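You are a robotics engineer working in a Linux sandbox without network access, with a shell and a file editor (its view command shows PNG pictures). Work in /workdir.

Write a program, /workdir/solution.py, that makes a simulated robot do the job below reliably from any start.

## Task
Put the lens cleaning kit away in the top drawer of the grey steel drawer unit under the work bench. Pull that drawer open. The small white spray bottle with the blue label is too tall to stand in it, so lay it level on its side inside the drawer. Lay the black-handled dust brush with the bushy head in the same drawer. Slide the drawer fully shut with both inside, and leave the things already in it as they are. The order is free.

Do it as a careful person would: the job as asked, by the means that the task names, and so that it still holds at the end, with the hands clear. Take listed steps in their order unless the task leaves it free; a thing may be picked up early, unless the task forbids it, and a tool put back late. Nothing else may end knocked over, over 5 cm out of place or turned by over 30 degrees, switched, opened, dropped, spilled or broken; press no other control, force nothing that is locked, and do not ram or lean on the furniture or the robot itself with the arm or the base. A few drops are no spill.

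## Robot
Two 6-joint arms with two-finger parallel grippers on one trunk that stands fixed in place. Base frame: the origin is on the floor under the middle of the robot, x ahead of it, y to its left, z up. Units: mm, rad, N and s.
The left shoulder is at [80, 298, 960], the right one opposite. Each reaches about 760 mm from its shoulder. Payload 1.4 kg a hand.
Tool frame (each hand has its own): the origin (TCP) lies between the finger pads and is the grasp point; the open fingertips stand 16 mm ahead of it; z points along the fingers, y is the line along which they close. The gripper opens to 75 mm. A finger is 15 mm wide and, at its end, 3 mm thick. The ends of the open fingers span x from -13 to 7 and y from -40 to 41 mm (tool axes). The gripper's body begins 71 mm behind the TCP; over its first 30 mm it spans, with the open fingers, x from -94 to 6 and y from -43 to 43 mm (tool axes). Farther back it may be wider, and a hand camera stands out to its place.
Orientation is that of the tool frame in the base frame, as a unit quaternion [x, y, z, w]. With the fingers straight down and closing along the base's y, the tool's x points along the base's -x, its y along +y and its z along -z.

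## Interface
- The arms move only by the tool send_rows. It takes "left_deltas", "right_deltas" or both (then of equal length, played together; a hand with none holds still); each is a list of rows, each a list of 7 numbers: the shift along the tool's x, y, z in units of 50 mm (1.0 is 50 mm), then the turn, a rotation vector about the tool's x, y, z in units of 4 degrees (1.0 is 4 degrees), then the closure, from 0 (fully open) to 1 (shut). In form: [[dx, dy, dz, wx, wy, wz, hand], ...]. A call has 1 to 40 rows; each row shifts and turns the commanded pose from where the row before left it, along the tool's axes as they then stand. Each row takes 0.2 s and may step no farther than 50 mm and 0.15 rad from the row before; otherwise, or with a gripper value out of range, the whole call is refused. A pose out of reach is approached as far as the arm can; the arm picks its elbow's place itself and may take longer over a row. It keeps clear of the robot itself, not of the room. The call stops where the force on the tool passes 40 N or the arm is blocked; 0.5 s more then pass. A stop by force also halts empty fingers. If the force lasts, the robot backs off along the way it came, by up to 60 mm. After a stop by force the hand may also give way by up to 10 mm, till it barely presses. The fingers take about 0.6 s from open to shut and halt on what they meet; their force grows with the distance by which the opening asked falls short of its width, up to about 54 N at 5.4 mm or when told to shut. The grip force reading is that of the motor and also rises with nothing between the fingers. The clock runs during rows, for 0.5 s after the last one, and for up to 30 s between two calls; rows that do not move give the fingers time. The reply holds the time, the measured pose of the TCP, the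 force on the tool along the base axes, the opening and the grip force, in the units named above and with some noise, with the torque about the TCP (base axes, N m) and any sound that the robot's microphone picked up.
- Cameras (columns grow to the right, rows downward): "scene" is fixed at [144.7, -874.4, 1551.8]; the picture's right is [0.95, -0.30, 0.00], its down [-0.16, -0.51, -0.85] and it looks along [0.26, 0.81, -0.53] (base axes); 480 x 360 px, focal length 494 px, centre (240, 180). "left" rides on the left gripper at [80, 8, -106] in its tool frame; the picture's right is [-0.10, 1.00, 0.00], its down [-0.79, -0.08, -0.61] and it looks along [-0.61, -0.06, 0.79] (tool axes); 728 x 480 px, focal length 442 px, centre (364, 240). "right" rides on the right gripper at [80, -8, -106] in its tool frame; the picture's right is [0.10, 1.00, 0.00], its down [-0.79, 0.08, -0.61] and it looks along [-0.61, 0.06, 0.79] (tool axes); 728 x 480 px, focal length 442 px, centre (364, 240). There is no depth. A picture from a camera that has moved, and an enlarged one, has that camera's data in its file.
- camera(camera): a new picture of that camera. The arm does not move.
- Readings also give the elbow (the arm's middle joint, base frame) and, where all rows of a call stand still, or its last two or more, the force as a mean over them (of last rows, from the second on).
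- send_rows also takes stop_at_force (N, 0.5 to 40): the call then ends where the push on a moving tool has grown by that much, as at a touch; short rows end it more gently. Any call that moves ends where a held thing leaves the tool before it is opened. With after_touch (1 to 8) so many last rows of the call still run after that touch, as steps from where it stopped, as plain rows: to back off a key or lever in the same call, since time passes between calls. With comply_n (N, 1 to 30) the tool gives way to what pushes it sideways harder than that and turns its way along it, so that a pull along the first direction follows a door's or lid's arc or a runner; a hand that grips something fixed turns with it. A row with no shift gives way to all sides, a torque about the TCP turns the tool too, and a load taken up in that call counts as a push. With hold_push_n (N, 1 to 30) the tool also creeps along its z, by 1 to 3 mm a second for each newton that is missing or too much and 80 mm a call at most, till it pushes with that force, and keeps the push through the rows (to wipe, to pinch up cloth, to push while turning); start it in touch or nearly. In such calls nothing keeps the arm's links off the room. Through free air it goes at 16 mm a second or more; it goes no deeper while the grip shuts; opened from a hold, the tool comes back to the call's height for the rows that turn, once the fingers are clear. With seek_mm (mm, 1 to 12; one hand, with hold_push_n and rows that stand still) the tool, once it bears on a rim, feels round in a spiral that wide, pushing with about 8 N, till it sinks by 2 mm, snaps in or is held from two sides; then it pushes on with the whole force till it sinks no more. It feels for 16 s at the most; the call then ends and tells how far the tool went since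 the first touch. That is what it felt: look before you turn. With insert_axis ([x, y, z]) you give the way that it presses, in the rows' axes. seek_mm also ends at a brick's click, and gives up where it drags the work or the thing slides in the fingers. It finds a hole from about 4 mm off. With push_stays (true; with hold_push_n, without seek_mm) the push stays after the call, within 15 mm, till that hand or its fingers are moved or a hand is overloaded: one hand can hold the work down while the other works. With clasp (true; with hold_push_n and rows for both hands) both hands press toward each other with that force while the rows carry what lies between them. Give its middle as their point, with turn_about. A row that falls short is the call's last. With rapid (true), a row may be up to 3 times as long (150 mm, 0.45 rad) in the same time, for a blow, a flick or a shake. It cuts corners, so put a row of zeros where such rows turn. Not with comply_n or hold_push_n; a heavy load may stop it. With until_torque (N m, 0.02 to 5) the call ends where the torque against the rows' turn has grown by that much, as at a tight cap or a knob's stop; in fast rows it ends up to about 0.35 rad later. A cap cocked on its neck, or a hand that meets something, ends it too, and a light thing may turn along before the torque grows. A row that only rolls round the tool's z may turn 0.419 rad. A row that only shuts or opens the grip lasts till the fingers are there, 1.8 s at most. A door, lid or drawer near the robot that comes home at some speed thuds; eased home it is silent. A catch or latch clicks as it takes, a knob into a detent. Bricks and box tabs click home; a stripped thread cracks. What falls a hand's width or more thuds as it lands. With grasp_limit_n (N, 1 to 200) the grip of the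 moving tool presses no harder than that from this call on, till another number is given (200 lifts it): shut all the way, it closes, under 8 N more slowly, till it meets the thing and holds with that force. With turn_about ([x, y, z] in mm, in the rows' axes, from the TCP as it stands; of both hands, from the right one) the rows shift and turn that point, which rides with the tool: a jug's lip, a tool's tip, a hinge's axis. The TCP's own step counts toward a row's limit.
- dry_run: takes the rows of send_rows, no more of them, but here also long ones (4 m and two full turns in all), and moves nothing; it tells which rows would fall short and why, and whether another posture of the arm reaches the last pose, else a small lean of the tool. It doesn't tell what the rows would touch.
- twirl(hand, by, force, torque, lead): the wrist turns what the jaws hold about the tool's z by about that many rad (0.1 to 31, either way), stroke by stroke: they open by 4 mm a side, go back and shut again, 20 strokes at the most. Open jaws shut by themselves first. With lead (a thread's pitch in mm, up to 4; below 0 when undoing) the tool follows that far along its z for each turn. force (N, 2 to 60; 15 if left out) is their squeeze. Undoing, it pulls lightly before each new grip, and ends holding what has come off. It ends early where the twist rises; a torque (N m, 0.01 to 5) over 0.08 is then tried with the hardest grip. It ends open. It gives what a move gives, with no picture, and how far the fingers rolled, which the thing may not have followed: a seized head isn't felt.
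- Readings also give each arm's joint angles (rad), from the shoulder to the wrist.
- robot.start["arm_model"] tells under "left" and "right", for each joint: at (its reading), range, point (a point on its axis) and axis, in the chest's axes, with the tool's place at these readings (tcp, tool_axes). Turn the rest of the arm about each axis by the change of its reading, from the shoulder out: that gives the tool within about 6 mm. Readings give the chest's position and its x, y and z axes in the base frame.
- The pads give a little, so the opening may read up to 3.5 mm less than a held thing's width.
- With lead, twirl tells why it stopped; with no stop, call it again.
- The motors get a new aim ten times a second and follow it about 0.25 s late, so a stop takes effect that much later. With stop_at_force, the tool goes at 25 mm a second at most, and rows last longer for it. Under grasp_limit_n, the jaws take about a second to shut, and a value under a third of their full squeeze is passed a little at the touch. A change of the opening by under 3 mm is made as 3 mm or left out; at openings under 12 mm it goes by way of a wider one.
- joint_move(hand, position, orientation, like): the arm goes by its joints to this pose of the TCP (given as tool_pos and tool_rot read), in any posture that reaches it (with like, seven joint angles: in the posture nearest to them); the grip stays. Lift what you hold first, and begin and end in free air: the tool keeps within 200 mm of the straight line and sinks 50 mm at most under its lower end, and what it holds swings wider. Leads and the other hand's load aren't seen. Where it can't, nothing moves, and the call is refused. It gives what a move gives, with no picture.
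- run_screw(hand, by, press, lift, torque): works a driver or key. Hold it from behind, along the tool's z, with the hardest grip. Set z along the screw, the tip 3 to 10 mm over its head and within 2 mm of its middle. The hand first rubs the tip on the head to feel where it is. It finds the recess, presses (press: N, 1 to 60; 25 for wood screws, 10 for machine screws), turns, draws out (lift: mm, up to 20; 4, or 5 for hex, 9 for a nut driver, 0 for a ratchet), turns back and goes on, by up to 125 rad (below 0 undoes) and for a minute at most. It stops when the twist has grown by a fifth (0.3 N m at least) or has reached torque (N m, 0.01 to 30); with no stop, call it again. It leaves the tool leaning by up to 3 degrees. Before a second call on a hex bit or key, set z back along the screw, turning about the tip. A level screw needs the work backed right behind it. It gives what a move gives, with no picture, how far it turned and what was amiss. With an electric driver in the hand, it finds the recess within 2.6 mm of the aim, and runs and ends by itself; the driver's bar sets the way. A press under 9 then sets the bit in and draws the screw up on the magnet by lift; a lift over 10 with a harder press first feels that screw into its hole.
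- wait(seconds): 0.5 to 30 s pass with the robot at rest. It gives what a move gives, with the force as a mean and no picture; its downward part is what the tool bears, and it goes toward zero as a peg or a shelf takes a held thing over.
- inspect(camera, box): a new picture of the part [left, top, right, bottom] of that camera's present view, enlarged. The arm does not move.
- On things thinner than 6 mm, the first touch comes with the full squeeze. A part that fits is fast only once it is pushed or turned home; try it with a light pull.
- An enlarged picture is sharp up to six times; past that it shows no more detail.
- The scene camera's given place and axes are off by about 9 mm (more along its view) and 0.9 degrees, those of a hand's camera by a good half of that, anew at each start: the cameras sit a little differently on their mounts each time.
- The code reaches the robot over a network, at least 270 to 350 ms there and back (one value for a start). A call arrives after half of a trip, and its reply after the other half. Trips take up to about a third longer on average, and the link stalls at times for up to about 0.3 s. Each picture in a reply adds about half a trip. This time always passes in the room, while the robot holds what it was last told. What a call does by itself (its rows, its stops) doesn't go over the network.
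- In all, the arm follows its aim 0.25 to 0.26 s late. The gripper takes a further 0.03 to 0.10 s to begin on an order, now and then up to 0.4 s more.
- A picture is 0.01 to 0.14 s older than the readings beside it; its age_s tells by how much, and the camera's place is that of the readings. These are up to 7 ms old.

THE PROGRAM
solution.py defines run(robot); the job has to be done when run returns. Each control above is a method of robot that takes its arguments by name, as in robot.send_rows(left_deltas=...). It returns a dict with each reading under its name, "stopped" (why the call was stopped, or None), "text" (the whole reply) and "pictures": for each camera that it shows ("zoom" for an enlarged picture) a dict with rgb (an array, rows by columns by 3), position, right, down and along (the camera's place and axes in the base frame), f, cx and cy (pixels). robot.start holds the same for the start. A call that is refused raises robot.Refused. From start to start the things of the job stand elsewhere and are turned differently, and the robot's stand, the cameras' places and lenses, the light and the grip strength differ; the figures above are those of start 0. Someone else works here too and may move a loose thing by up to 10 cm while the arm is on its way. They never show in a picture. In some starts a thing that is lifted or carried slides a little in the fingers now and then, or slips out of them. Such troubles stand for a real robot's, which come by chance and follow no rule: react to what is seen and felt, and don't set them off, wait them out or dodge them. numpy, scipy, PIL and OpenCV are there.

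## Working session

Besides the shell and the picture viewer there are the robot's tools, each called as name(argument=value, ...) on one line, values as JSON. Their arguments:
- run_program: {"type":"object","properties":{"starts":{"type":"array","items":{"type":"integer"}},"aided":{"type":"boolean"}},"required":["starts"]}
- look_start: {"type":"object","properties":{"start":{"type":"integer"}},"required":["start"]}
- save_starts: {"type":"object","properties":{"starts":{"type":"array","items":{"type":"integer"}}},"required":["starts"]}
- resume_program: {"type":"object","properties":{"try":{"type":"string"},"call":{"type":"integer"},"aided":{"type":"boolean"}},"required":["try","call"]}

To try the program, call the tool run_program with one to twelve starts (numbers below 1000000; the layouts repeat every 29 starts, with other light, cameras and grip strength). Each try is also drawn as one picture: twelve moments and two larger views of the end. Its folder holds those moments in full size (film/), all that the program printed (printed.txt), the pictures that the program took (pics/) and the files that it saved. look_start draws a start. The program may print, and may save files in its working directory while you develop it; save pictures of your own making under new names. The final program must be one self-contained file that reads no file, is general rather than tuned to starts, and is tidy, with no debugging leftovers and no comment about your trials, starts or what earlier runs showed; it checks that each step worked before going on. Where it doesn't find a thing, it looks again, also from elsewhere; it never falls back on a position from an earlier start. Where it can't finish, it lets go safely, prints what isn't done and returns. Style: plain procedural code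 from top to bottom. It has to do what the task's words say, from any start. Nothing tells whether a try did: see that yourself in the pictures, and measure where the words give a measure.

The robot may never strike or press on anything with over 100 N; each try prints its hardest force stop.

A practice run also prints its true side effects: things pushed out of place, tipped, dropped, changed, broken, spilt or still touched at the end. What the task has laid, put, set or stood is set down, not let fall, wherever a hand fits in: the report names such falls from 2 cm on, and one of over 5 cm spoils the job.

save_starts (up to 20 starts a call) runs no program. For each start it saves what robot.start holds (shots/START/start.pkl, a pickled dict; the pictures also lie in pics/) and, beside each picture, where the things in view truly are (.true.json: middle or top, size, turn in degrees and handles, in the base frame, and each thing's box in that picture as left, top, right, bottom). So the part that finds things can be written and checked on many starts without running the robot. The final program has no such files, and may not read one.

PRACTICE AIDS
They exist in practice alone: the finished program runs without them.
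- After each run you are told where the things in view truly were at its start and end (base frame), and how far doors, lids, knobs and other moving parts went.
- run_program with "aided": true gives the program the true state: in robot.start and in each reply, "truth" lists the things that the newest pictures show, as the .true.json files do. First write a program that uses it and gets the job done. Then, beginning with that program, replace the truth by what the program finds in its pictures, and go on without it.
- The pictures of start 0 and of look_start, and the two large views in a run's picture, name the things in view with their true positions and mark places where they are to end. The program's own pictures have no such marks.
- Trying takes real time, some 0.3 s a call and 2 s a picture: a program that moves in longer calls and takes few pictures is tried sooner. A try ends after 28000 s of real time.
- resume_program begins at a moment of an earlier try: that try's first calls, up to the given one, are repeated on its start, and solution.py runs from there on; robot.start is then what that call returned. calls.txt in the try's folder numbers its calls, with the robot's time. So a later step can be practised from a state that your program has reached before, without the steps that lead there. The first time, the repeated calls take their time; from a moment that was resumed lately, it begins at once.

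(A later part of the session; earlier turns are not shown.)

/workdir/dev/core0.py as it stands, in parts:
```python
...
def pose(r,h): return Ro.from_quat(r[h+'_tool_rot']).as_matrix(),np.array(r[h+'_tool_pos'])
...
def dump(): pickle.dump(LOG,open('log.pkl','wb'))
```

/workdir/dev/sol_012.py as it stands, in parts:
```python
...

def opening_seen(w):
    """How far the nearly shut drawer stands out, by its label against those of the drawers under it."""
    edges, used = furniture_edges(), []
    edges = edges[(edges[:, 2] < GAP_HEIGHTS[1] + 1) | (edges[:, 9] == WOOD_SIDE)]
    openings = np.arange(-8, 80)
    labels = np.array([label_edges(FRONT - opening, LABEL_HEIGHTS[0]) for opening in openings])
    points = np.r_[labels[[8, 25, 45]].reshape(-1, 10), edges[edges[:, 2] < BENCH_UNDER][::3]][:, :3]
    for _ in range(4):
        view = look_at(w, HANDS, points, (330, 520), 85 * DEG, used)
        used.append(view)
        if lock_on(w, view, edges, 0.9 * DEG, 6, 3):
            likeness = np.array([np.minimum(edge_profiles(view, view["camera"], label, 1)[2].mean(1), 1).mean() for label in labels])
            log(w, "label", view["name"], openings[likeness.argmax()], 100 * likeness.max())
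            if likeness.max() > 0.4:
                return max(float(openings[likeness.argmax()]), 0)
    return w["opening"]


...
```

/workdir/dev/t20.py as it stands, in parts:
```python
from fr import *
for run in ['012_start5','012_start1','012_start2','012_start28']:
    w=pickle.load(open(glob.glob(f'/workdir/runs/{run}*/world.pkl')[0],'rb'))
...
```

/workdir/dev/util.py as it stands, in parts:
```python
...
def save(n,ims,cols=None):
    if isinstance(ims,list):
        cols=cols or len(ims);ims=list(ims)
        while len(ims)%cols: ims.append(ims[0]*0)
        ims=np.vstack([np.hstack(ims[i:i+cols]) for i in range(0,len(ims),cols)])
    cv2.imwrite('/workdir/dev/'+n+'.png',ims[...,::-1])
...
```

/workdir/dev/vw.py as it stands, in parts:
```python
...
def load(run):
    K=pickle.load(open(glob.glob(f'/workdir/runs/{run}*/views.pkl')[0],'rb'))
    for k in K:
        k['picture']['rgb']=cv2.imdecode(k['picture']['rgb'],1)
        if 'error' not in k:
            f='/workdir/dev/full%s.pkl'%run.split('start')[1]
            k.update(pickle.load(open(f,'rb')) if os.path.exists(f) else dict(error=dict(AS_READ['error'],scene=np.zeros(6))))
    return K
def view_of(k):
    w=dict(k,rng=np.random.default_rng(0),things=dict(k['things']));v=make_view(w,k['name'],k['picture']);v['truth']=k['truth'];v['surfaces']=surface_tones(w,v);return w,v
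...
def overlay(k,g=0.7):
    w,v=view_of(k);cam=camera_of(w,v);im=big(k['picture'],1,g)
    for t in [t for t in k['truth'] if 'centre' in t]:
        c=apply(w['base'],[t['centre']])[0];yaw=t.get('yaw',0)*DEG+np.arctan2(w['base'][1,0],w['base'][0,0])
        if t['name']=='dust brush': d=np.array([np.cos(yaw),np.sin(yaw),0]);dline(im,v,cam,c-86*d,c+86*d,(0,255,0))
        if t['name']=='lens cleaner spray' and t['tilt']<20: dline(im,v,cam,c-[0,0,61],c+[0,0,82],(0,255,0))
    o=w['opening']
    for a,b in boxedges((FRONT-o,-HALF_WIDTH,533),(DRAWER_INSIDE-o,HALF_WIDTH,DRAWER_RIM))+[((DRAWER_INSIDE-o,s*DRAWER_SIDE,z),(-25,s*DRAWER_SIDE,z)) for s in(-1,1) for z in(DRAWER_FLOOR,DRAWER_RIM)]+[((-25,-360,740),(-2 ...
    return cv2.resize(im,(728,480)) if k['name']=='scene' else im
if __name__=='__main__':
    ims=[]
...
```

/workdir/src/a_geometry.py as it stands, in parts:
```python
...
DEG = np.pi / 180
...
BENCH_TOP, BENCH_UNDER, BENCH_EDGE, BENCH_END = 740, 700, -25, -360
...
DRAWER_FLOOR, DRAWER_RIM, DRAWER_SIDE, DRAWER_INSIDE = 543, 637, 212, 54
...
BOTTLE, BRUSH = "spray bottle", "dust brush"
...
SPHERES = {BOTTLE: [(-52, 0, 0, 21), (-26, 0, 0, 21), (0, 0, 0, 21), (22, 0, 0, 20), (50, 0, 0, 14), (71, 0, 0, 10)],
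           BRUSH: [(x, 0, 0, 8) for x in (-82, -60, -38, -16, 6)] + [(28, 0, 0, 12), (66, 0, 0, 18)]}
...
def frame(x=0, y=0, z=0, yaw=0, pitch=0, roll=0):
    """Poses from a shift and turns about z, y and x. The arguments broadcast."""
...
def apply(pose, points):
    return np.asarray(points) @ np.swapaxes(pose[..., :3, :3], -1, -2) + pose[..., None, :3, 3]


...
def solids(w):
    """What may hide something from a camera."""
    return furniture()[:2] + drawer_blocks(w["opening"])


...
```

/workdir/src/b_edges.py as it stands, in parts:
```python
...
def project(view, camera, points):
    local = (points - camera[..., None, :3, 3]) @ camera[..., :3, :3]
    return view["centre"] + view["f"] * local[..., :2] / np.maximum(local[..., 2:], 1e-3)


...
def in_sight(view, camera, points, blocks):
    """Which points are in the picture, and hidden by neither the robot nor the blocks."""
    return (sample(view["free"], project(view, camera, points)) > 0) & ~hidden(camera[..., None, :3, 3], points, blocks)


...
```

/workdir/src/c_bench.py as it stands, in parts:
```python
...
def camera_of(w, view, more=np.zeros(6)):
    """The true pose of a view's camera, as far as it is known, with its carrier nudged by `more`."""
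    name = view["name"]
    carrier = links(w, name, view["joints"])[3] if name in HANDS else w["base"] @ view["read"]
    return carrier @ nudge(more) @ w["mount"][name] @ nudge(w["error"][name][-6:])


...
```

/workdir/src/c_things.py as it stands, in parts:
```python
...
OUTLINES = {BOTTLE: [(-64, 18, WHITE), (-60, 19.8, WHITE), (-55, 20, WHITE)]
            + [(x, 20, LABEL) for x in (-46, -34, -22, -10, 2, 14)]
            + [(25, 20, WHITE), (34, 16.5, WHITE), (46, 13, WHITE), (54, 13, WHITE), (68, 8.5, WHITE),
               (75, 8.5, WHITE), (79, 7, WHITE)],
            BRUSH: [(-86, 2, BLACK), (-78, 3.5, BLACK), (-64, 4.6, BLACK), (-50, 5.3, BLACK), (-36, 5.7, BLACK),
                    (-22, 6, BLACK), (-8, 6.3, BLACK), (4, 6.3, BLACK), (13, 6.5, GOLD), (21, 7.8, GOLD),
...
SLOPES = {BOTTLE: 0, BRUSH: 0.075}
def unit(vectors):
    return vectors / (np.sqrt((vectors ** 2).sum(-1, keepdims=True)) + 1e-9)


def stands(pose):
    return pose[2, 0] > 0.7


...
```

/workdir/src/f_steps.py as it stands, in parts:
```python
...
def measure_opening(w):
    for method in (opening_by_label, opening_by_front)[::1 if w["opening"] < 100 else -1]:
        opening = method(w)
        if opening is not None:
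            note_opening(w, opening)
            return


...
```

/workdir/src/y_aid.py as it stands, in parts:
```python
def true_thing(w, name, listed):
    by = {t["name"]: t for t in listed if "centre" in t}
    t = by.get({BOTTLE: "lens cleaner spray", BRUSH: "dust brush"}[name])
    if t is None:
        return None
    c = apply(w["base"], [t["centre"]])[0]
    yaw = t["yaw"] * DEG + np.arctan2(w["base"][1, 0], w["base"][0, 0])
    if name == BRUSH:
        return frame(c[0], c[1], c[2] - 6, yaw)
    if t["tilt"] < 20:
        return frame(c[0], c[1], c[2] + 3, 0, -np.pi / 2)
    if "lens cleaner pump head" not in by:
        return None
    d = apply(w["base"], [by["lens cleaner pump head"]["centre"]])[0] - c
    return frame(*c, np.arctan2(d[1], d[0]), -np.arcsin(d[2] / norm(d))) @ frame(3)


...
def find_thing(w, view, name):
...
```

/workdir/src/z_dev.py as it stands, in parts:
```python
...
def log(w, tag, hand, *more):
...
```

```bash
cd /workdir && cat > dev/lg.sh <<'EOF'
#!/bin/bash
# brief log: lg.sh run [pattern to drop]
cut -c1-${W:-190} /workdir/runs/$1*/log.txt | grep -vE "calibrated|view [0-7] |0s found left${2:+|$2}" | sed -E 's/top dr \[[^]]*\]/dr/; s/ +/ /g'
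EOF
chmod +x dev/lg.sh; dev/lg.sh 014_start5 | head -70; for s in 19 3; do echo == $s; dev/lg.sh 014_start$s "view|fit" | tail -32; done
```

```text
 stand error [ 3.3 -3.5] -0.3 error [ 0.1 0.4 0.3 3.3 1.3 -1.8 15.3 -1. -6. ] [ 0.1 -0.1 -0. -1.8 -0.7 -0.6 -10.4 0.9 -1.6]
101s found right F [1.9 0.6 0.2] w 74.9
 stand error [-0.6 -1.8] -0.2 error [-0.2 0.1 0.6 3.1 1.1 -1.7 16.1 -0.3 -2.3] [ 0.4 -0.4 -0.2 -1. -0.7 -0.4 -7.5 1. -2.5]
 view 8 left dr 0.0 lens c [ -0.3 57.4 801. ] 0 dust b [ 162.6 -143.7 756. ] 0
113s survey left 0.1 ['spray bottle', 'dust brush'] F [ 0.2 -2.1 2. ] w 74.9
113s stroke right 10 [ -2. 0. 595.] [-190.2 0. 595. ] F [ 1.3 -0.2 2.3] w 74.9
145s gripped right [1.7 1.6 2.8] F [ 1.4 2.7 -0.1] w 9.9
150s moved right [11.2 2.3 0.8] F [ 5.9 0.6 -0.1] w 9.9
152s eased right 188.1 F [-1.1 -1.3 1.8] w 9.9
 view 9 right dr 183.6 lens c [ -0.3 57.4 801. ] 0 dust b [ 162.6 -143.7 756. ] 0
163s front right 187 113.4 expected 188.1 F [ 0.4 1.6 -0.9] w 74.9
163s stroke left 22 [-144. 0. 629.] [-277. 0. 629.] F [ 0.3 -0.4 -1.1] w 74.9
192s gripped left [-0.8 -1.6 -0.1] F [-2.8 3.3 2.7] w 17.2
196s moved left [8.3 0.2 0.8] F [ 3.5 -0.6 3.2] w 16.8
198s eased left 319.9 F [ 0.1 -0.5 0.5] w 16.8
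 view 10 left dr 312.8 lens c [ -0.3 57.4 801. ] 0 dust b [ 162.6 -143.7 756. ] 0
210s front left 316 141.2 expected 319.9 F [-0.5 -0.1 -1.9] w 74.9
 view 11 left dr 312.8 lens c [ -0.3 57.4 801. ] 0 dust b [ 162.6 -143.7 756. ] 0
 view 12 right dr 312.8 lens c [ -0.3 57.4 801. ] 0 dust b [ 162.6 -143.7 756. ] 0
224s floor right 2 95.0 148.0 F [-2.6 -1.7 1.2] w 74.9
224s plan right spray bottle 10.7 tilt -20.0 lean 0.0 off 0.0 F [-2.6 -1.7 1.2] w 74.9
 view 13 right dr 312.8 lens c [ -0.3 57.4 801. ] 0 dust b [ 162.6 -143.7 756. ] 0
240s again right spray bottle 100 100 F [ 0.9 -0.3 2.6] w 74.9
240s closed in right [0. 0. 0.] F [ 0.9 -0.3 2.6] w 74.9
253s gripped right [-0.4 0.6 -1.9] F [-3.5 -2.1 2.1] w 38.9
257s berth right 29.2 [-177. 30. 563.] -67.5 F [ 1.8 0.7 -4.2] w 38.9
 view 14 right dr 312.8 lens c [-172.1 22.4 665. ] 85 dust b [ 162.6 -143.7 756. ] 0
271s in hand right 0 0 [ 0. 0. 0. -0. 0. -0.] F [-3.6 -1.6 1.3] w 38.9
285s creep right 1.1 1.9 F [-4.6 -2.9 3.5] w 38.9
286s creep right 1.6 4.4 F [-5.8 -3.1 5.3] w 38.9
288s creep right 2.4 6.6 F [-2.4 -1.7 4.5] w 38.9
289s creep right 3.6 8.4 F [-3.3 -2.2 4.6] w 38.9
289s touched right 8.5 F [-3.3 -2.2 4.6] w 38.9
 view 15 right dr 312.8 lens c [-172.9 35.5 563. ] 90 dust b [ 162.6 -143.7 756. ] 0
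301s again right spray bottle 100 100 F [-0. -0.1 -0.6] w 74.9
301s plan right dust brush -18.4 tilt -12.0 lean 42.0 off 8.2 F [-0. -0.1 -0.6] w 74.9
 view 16 right dr 312.8 lens c [-172.9 35.5 563. ] 90 dust b [ 162.6 -143.7 756. ] 0
316s again right dust brush 100 100 F [-1. -0.5 1.7] w 74.9
316s closed in right [0. 0. 0.] F [-1. -0.5 1.7] w 74.9
325s creep right 4.2 -1.2 F [-5.3 -0.4 0.9] w 53.5
327s creep right 8.2 -2.2 F [-5.4 -1.6 2.5] w 53.5
328s creep right 8.1 0.9 F [-2.2 -0.1 0.8] w 53.5
329s creep right 9.0 3.0 F [1.4 0.3 1.1] w 53.5
330s creep right 8.9 6.1 F [3.1 0.8 2.3] w 53.5
330s touched right 2.7 F [3.1 0.8 2.3] w 53.5
334s gripped right [ 5.2 -0. 5.2] F [-5.7 -1.7 3. ] w 13.2
339s TROUBLE left the dust brush isn't between the fingers F [ 0.3 -0.2 0.2] w 74.9 stopped in row 4 (right hand): the held thing left the tool; the commanded pose is now the measured one
 view 17 right dr 312.8 lens c [-172.9 35.5 563. ] 90 dust b [ 208.7 -132.7 749. ] 108
354s survey right 0.0 ['spray bottle', 'dust brush'] F [ 7.1 -1.7 1.3] w 74.9
354s TROUBLE left no hand can reach the dust brush F [-0.4 -0.7 0. ] w 74.9
 view 18 right dr 312.8 lens c [-172.9 35.5 563. ] 90 dust b [ 208.7 -132.7 749. ] 108
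359s survey right 0.0 ['spray bottle'] F [ 2.3 -1.7 -1.2] w 74.9
 view 19 left dr 312.8 lens c [-172.9 35.5 563. ] 90 dust b [ 208.7 -132.7 749. ] 108
368s survey left 0.5 ['spray bottle', 'dust brush'] F [-3.1 0.1 -1.2] w 74.9
368s TROUBLE left no hand can reach the dust brush F [-3.1 0.1 -1.2] w 74.9
 view 20 left dr 312.8 lens c [-172.9 35.5 563. ] 90 dust b [ 208.7 -132.7 749. ] 108
375s survey left 0.0 ['spray bottle'] F [-3.6 2.2 1.7] w 74.9
 view 21 left dr 312.8 lens c [-172.9 35.5 563. ] 90 dust b [ 208.7 -132.7 749. ] 108
382s survey left 0.5 ['spray bottle', 'dust brush'] F [ 3.3 -2.1 3.3] w 74.9
382s TROUBLE left no hand can reach the dust brush F [ 3.3 -2.1 3.3] w 74.9
 view 22 right dr 312.8 lens c [-172.9 35.5 563. ] 90 dust b [ 208.7 -132.7 749. ] 108
388s survey right 0.0 ['spray bottle'] F [-6.9 -0.7 0.9] w 74.9
 view 23 left dr 312.8 lens c [-172.9 35.5 563. ] 90 dust b [ 208.7 -132.7 749. ] 108
394s survey left 0.5 ['spray bottle', 'dust brush'] F [-5.8 5.8 -3.7] w 74.9
394s TROUBLE left no hand can reach the dust brush F [-5.8 5.8 -3.7] w 74.9
 view 24 right dr 312.8 lens c [-172.9 35.5 563. ] 90 dust b [ 208.7 -132.7 749. ] 108
401s survey right 0.1 ['spray bottle', 'dust brush'] F [ 5.6 -1.9 -0.1] w 74.9
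401s TROUBLE left no hand can reach the dust brush F [-3.9 4.4 -3.5] w 74.9
 view 25 right dr 312.8 lens c [-172.9 35.5 563. ] 90 dust b [ 208.7 -132.7 749. ] 108
406s survey right 0.0 ['spray bottle'] F [-7.1 2.5 -1. ] w 74.9
== 19
290s creep left 10.3 7.7 F [-2.5 5.1 3.1] w 53.9
291s creep left 10.6 10.4 F [-4.1 8.2 4.1] w 53.9
291s touched left -1.4 F [-4.1 8.2 4.1] w 53.9
295s gripped left [ 2.8 -5.4 0. ] F [-3. 6.9 3.2] w 13.3
299s berth left 8.3 [-77. 50. 553.] 135.0 F [-2.7 4.7 -1.4] w 13.3
315s in hand left 0 0 [0. 0. 0. 0. 0. 0.] F [-0.8 0.2 3.1] w 13.3
329s creep left 1.8 1.2 F [-0.5 -0.4 1.3] w 13.3
330s creep left 3.1 2.9 F [-0.6 1.4 3.6] w 13.3
332s creep left 4.0 5.0 F [-1.1 1.4 3.8] w 13.3
333s creep left 4.6 7.4 F [-1.1 1.4 6.3] w 13.3
334s creep left 4.6 10.4 F [-0.5 2.5 7.4] w 13.3
334s touched left 3.6 F [-0.5 2.5 7.4] w 13.3
346s again left dust brush 100 100 F [ 1. -0.9 -2.7] w 74.9
352s again left spray bottle 100 100 F [ 0.5 0.9 -2.8] w 74.9
352s again left dust brush 100 100 F [ 0.5 0.9 -2.8] w 74.9
352s stroke right 10 [-318. -30. 595.] [ -2. -30. 595.] F [ 1. -0.1 2.7] w 74.9
381s gripped right [ 0.9 -0.1 -0.2] F [ 0.1 -0.1 2.9] w 9.8
388s moved right [-32.2 1.1 2.1] F [-8.5 0.4 6.7] w 9.8
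390s creep right 4.8 -1.8 F [-6.1 1.1 5.7] w 9.8
391s creep right 7.8 -1.8 F [-11.1 1. 8.7] w 9.8
392s creep right 10.4 -1.4 F [-8.3 2.1 6. ] w 9.8
393s creep right 13.9 -1.9 F [-8.5 1.3 6.9] w 9.8
395s creep right 16.2 -1.2 F [-6.2 0.6 5.9] w 9.8
396s creep right 21.3 -3.3 F [-6. 1.1 6.4] w 9.8
397s creep right 24.9 -3.9 F [-2.1 0.1 4.2] w 9.8
398s creep right 28.3 -4.3 F [0.5 0.1 2.3] w 9.8
400s creep right 31.3 -4.3 F [-1.2 1.1 2.1] w 9.8
401s creep right 33.3 -3.3 F [-18.2 3.5 13.7] w 9.8
402s creep right 33.6 -0.6 F [-24.2 2.3 16.6] w 9.8
404s creep right 33.7 2.3 F [-22.8 1.1 14.7] w 9.8
406s eased right 0 F [ 2. -1.1 -0.6] w 9.8
420s label right 1 84.39112 F [-1.5 -0.2 -1.6] w 74.9
== 3
265s creep right 13.8 10.2 F [-5.4 -5.3 4.9] w 53.0
265s touched right -5.2 F [-5.4 -5.3 4.9] w 53.0
270s gripped right [ 1. 2.6 -5.1] F [-4.4 -4.5 3.4] w 13.1
274s berth right 18.1 [-157. 50. 553.] -112.5 F [ 4. 3.4 -2.6] w 13.1
290s in hand right 0 0 [ 0. 0. 0. -0. 0. 0.] F [-1.2 0.5 0.6] w 13.1
302s creep right 3.7 -0.7 F [-1.2 -5.5 3.5] w 13.1
304s creep right 4.9 1.1 F [ 0.6 -5.4 3.8] w 13.1
305s creep right 8.5 0.5 F [-1. -9.4 5.9] w 13.1
306s creep right 9.2 2.8 F [-1.1 -8.6 5.6] w 13.1
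307s creep right 9.9 5.1 F [-1.3 -5.6 4. ] w 13.1
308s creep right 10.5 7.5 F [-1.4 -7.7 6.5] w 13.1
308s touched right -2.0 F [-1.4 -7.7 6.5] w 13.1
321s again right dust brush 100 100 F [ 0.9 -0.5 -0.2] w 74.7
326s again right spray bottle 100 100 F [-0.9 -4. -0.9] w 74.7
326s again right dust brush 100 100 F [-0.9 -4. -0.9] w 74.7
326s stroke left 10 [-318. 0. 595.] [ -2. 0. 595.] F [-0.5 4.3 2.4] w 74.9
354s gripped left [ 2.5 -0.4 2.1] F [-0.1 0.8 1.7] w 9.9
361s moved left [-30.7 -0.5 -0.9] F [-9.9 -2. 8.5] w 9.9
362s creep left 2.8 0.2 F [-9. -2.2 7.3] w 9.9
363s creep left 6.2 -0.2 F [-9.6 -2.2 9.1] w 9.9
365s creep left 9.0 0.0 F [-7. -0.4 6.1] w 9.9
366s creep left 12.6 -0.6 F [-7.1 -1.2 6.9] w 9.9
367s creep left 15.7 -0.7 F [-6.5 -1.2 5.8] w 9.9
368s creep left 19.9 -1.9 F [-2.3 0.1 3.3] w 9.9
370s creep left 23.5 -2.5 F [-1.9 -0.7 2.6] w 9.9
371s creep left 27.4 -3.4 F [-2.4 -1. 4. ] w 9.9
372s creep left 30.1 -3.1 F [-4.3 -1.5 4.7] w 9.9
374s creep left 31.6 -1.6 F [-14.9 -3.6 11.9] w 9.9
375s creep left 31.8 1.2 F [-25.4 -4.4 18.4] w 9.9
377s creep left 32.1 3.9 F [-22.2 -2.6 16.2] w 9.9
379s eased left 0 F [ 8.5 2.1 -6. ] w 9.9
394s label left 1 69.42955 F [-5.1 -1.3 1. ] w 74.9
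```

```bash
cd /workdir/dev && grep -c thud ../runs/014*/log.txt; cat > mk.py <<'EOF'
from vw import *
# montage by caller: mk.py COLS caller runs...
c=int(sys.argv[1]);ims=[]
for run in sys.argv[3:]:
    for i,k in enumerate(load(run)):
        if sys.argv[2] in '.'.join(k['caller'][-2:]):
            im=big(k['picture'],1,1);cv2.putText(im,f'{run[4:]}:{i}',(5,470),0,1,(255,255,0),2);ims.append(cv2.resize(im,None,fx=2/c,fy=2/c,interpolation=cv2.INTER_AREA))
save('a',ims,c)
EOF
python3 mk.py 4 take.close_in 012_start1 012_start2 012_start28 014_start5 014_start8 014_start19 014_start3 014_start6 014_start7 && cp a.png b.png && python3 mk.py 4 grip_seen  012_start2 012_start28 014_start5 014_start8 014_start19 014_start3 014_start6 014_start7
```

```text
../runs/014_start19/log.txt:0
../runs/014_start3/log.txt:0
../runs/014_start5/log.txt:0
../runs/014_start6/log.txt:0
../runs/014_start7/log.txt:0
../runs/014_start8/log.txt:1
```

View /workdir/dev/b.png

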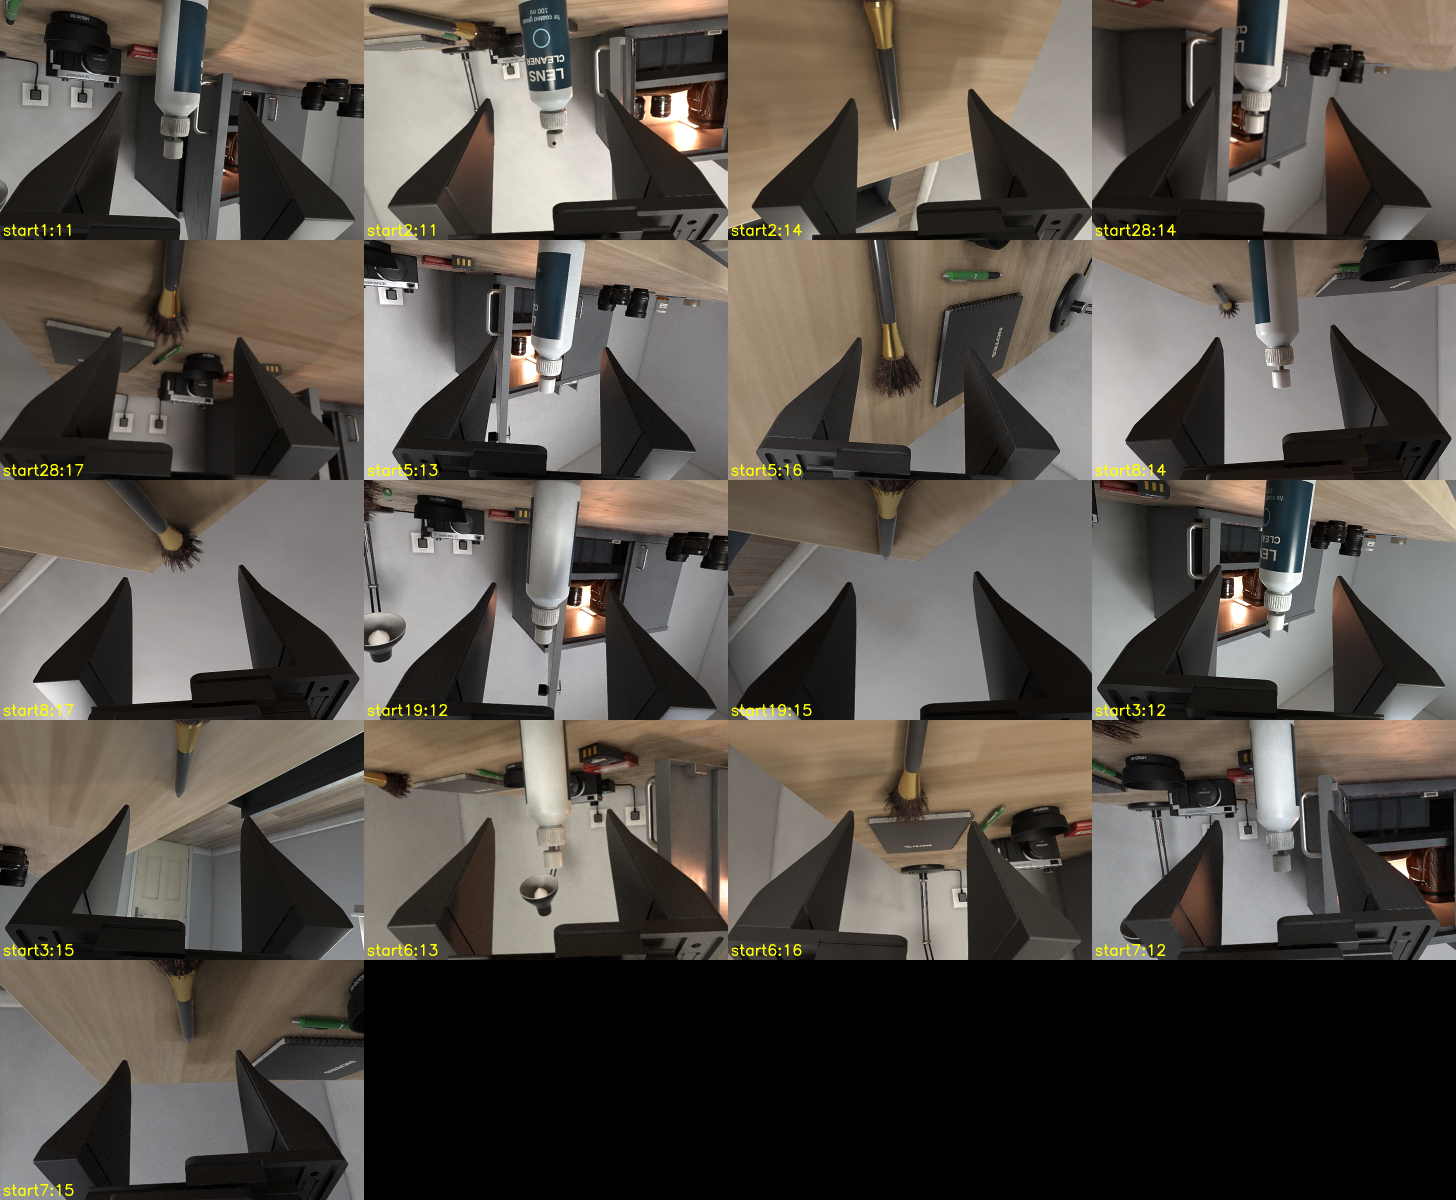

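View /workdir/dev/a.png

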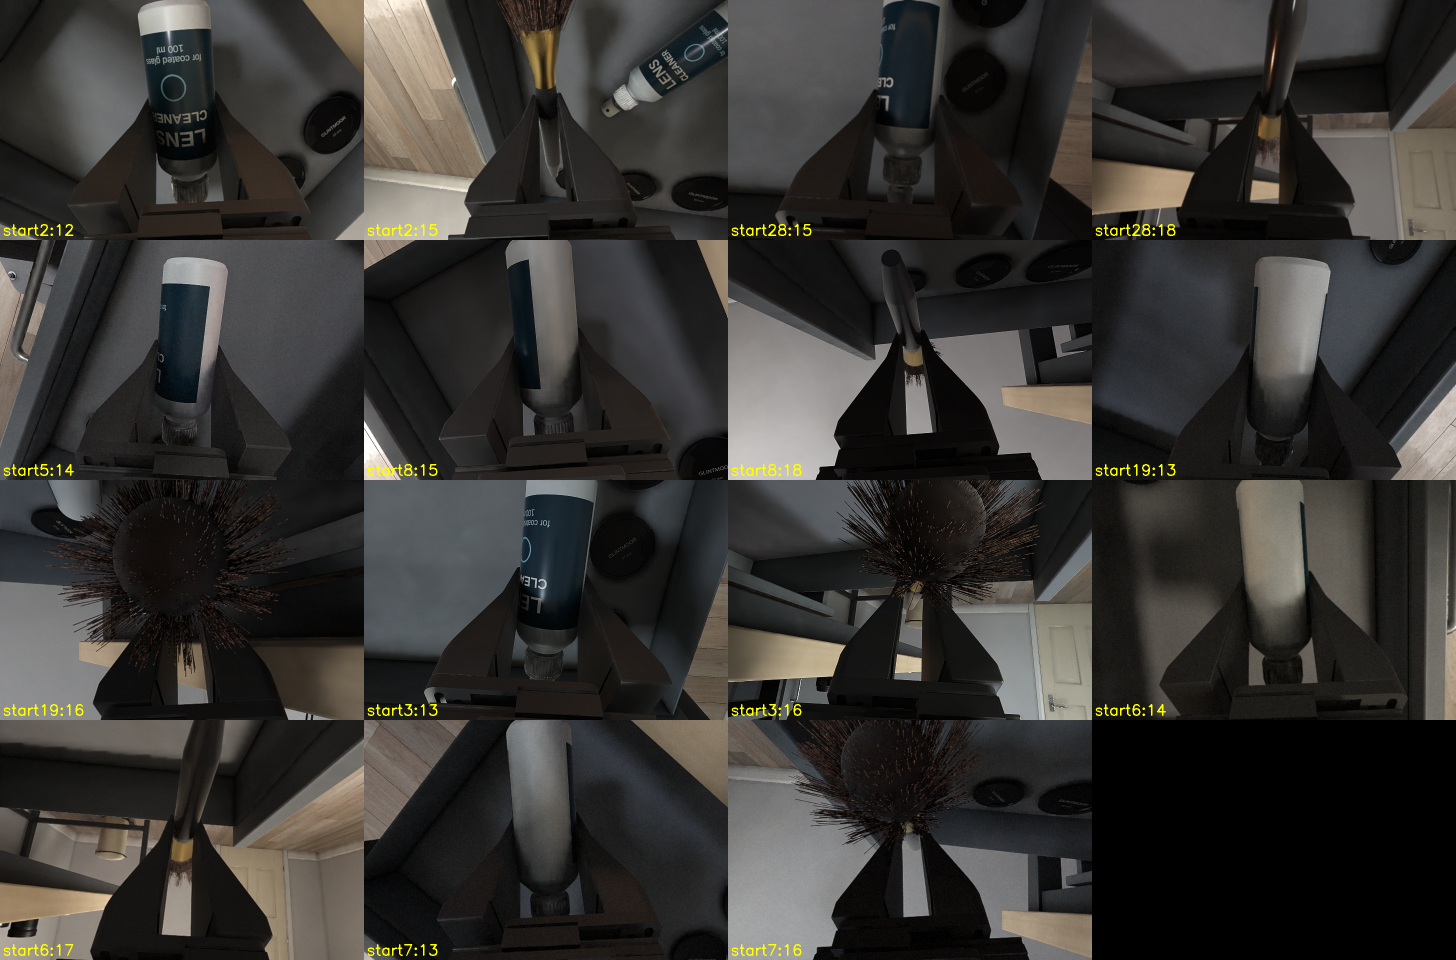

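```bash
cd /workdir/dev && cat > ds.py <<'EOF'
from vw import *
TN={BOTTLE:'lens cleaner spray',BRUSH:'dust brush'}
RUNS=['012_start1','012_start2','012_start28','012_start5','014_start5','014_start8','014_start19','014_start3','014_start6','014_start7']
def tpose(w,name,listed):
    by={t['name']:t for t in listed if 'centre' in t};t=by.get(TN[name])
    if t is None: return None
    c=apply(w['base'],[t['centre']])[0];yaw=t['yaw']*DEG+np.arctan2(w['base'][1,0],w['base'][0,0])
    if name==BRUSH: return frame(c[0],c[1],(BENCH_TOP if c[2]>700 else DRAWER_FLOOR)+10 if abs(c[2]-655)>60 else c[2]-6,yaw)
    if t['tilt']<20: return frame(c[0],c[1],c[2]+3,0,-np.pi/2)
    if 'lens cleaner pump head' in by: d=apply(w['base'],[by['lens cleaner pump head']['centre']])[0]-c
    elif name in w['things'] and not stands(w['things'][name]): d=w['things'][name][:3,0]
    else: d=np.array([1,-.17,0])
    return frame(*c,np.arctan2(d[1],d[0]))@frame(3)
def draw_thing(im,v,cam,name,pose,col):
    o=np.array(OUTLINES[name]);c=apply(pose,np.c_[o[:,0],0*o[:,0],SLOPES[name]*o[:,0]]);n=unit(np.cross(pose[:3,0],c-cam[:3,3]))*o[:,1:2]
    if ((c-cam[:3,3])@cam[:3,2]).min()>20: cv2.polylines(im,[np.clip(project(v,cam,np.r_[c+n,(c-n)[::-1]])*16,-1e6,1e6).astype(np.int32)],True,col,1,cv2.LINE_AA,4)
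def crop(im,v,cam,pose,half=105,size=180):
    p=project(v,cam,pose[None,:3,3])[0];s=half*v['f']/norm(pose[:3,3]-cam[:3,3]);k=size/2/s
    return cv2.warpAffine(im,np.array([[k,0,size/2-k*p[0]],[0,k,size/2-k*p[1]]]),(size,size),flags=cv2.INTER_AREA)
def share_of(w,v,name,p): return in_sight(v,camera_of(w,v),apply(p,np.array(SPHERES[name])[:,:3]),solids(w)).mean()
if __name__=='__main__':
    ims={BOTTLE:[],BRUSH:[]}
    for run in RUNS:
        for i,k in enumerate(load(run)):
            if 'look_at' not in k['caller'] or 'calibrate' in k['caller']: continue
            w,v=view_of(k);cam=camera_of(w,v)
            for name in TN:
                p=tpose(w,name,k['truth'])
                if p is None or share_of(w,v,name,p)<.8 or (run=='012_start1' and i>16) or (run=='014_start5' and i>20): continue
                c=crop(big(k['picture'],1,.8),v,cam,p);cv2.putText(c,f'{run[2]}.{run[9:]}:{i}',(2,175),0,.45,(255,255,0),1);ims[name].append(c)
    print([len(x) for x in ims.values()])
    save('a',ims[BOTTLE],8);save('b',ims[BRUSH],8)
EOF
export OMP_NUM_THREADS=1; python3 ds.py
```

```text
[29, 34]
```

View /workdir/dev/a.png

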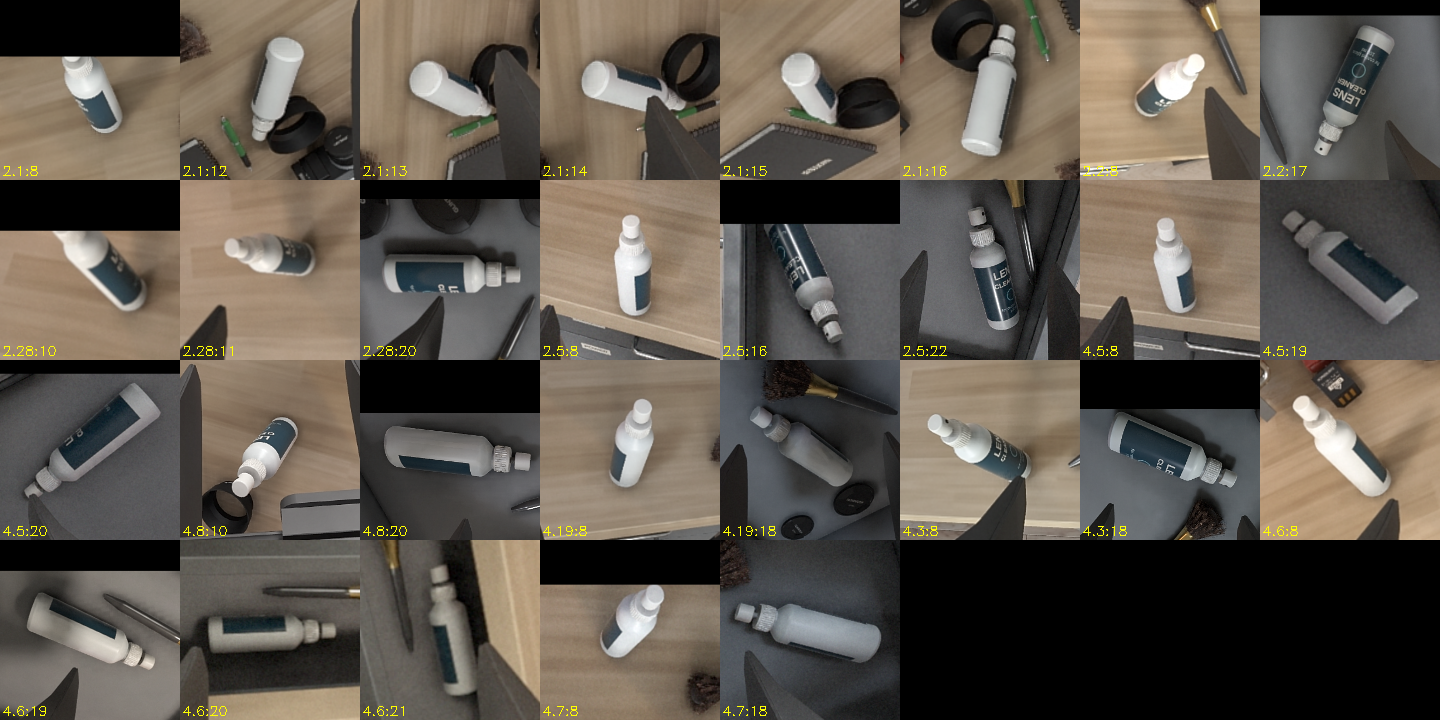

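View /workdir/dev/b.png

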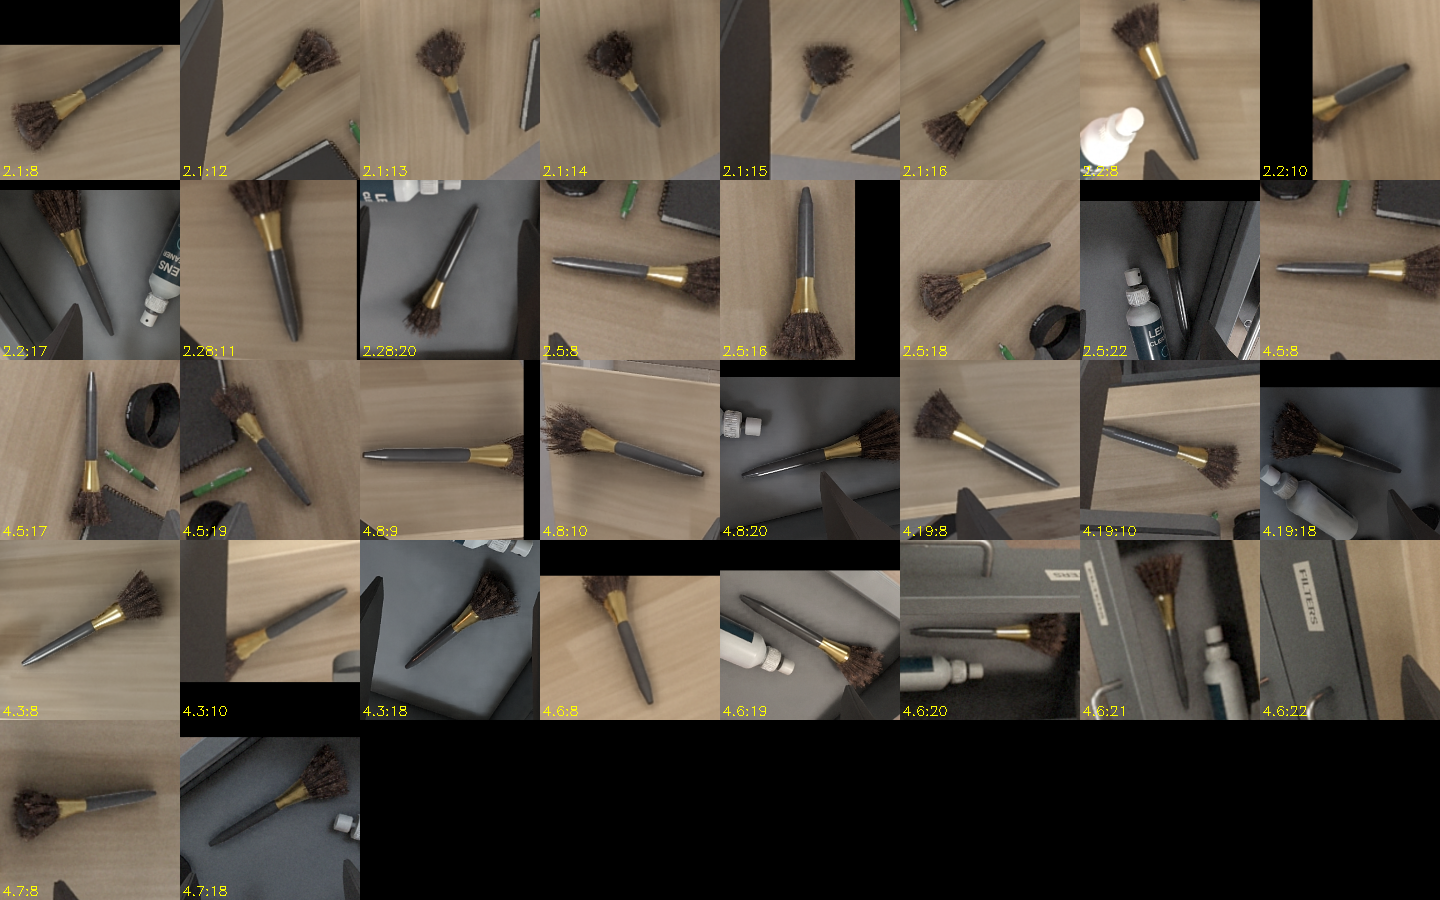

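```bash
cd /workdir/dev && cat > ev.py <<'EOF'
from ds import *
def job(a):
    run,i=a;k=load(run)[i];w,v=view_of(k);cam=camera_of(w,v);out=[]
    for name in TN:
        t0=time.time();FIT.clear();p=find_thing(w,v,name);T=tpose(w,name,k['truth']);sh=share_of(w,v,name,T) if T is not None else 0
        if not FIT: continue
        pose,clear,share=FIT[-1];err=(inv(T)@pose)[:3,3] if T is not None else np.ones(3)*999
        ang=np.degrees(np.arccos(np.clip(T[:3,0]@pose[:3,0],-1,1))) if T is not None else 99
        im=big(k['picture'],1,.8);draw_thing(im,v,cam,name,pose,(0,255,0) if p is not None else (255,0,0));c=crop(im,v,cam,pose)
        cv2.putText(c,f'{run[1:3]}.{run[9:]}:{i} {clear:.2f}',(2,175),0,.45,(255,255,0),1)
        out.append(dict(run=run,i=i,name=name,ok=p is not None,clear=clear,share=share,err=err,ang=ang,sh=sh,dt=time.time()-t0,im=c,dr=T is not None and T[2,3]<700))
    return out
def jobs(runs,pick=lambda k:'look_at' in k['caller'] and 'calibrate' not in k['caller'] and 'opening_by_label' not in k['caller'] and 'opening_seen' not in k['caller']):
    return [(run,i) for run in runs for i,k in enumerate(load(run)) if pick(k) and not(run=='014_start5' and i>21)]
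def report(R):
    ims=[]
    for name in TN:
        r=[x for x in R if x['name']==name];good=lambda x:norm(x['err'])<25
        vis=[x for x in r if x['sh']>.8];print(name,'visible',len(vis),'found',sum(x['ok'] and good(x) for x in vis),'time',np.mean([x['dt'] for x in r]).round(1))
        tp=[x for x in r if good(x) and x['sh']>.5]
        print(' true clear',np.sort([int(100*x['clear']) for x in tp])[:25]);print(' false clear',np.sort([int(100*x['clear']) for x in r if not good(x) and x['share']>.6])[::-1][:25])
        e=np.array([np.r_[x['err'],x['ang']] for x in tp if x['ok']]);print(' err mean',e.mean(0),'rms',np.sqrt((e**2).mean(0)),'max',abs(e).max(0))
        for x in r:
            if (x['ok'] and (norm(x['err'])>9 or x['ang']>7)) or (x['sh']>.8 and not x['ok']):
                print('  ',x['run'],x['i'],'OK' if x['ok'] else '--',round(x['clear'],2),round(x['share'],2),x['err'],round(x['ang']),'sh',round(x['sh'],1),'drawer'*x['dr']);ims.append(x['im'])
    if ims: save('a',ims,8)
if __name__=='__main__':
    from multiprocessing import Pool
    R=sum(Pool(2).map(job,jobs(sys.argv[1:] or RUNS)),[]);report(R);pickle.dump(R,open('ev.pkl','wb'))
EOF
export OMP_NUM_THREADS=1; time python3 ev.py
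```

```text
spray bottle visible 33 found 28 time 1.9
 true clear [56 75 79 79 85 86 88 89 91 92 94 95 95 96 96 96 97 97 98 98 98 98 98 98 98]
 false clear [96 95 95 93 93 92 90 88 86 82 81 79 70 67 64 56 48 41 39 38 35 34]
 err mean [ 0.2 -2.  -0.9  6.7] rms [ 4.7  3.8  3.6 12.8] max [13.8  7.6 15.  26.4]Traceback (most recent call last):
  File "/workdir/dev/ev.py", line 29, in <module>
    R=sum(Pool(2).map(job,jobs(sys.argv[1:] or RUNS)),[]);report(R);pickle.dump(R,open('ev.pkl','wb'))
                                                          ~~~~~~^^^
  File "/workdir/dev/ev.py", line 25, in report
    print('  ',x['run'],x['i'],'OK' if x['ok'] else '--',round(x['clear'],2),round(x['share'],2),x['err'],round(x['ang']),'sh',round(x['sh'],1),'drawer'*x['dr']);ims.append(x['im'])
                                                                                                                                                ~~~~~~~~^~~~~~~~
TypeError: can't multiply sequence by non-int of type 'numpy.bool'

real	2m16.330s
user	4m6.744s
sys	0m13.358s
```

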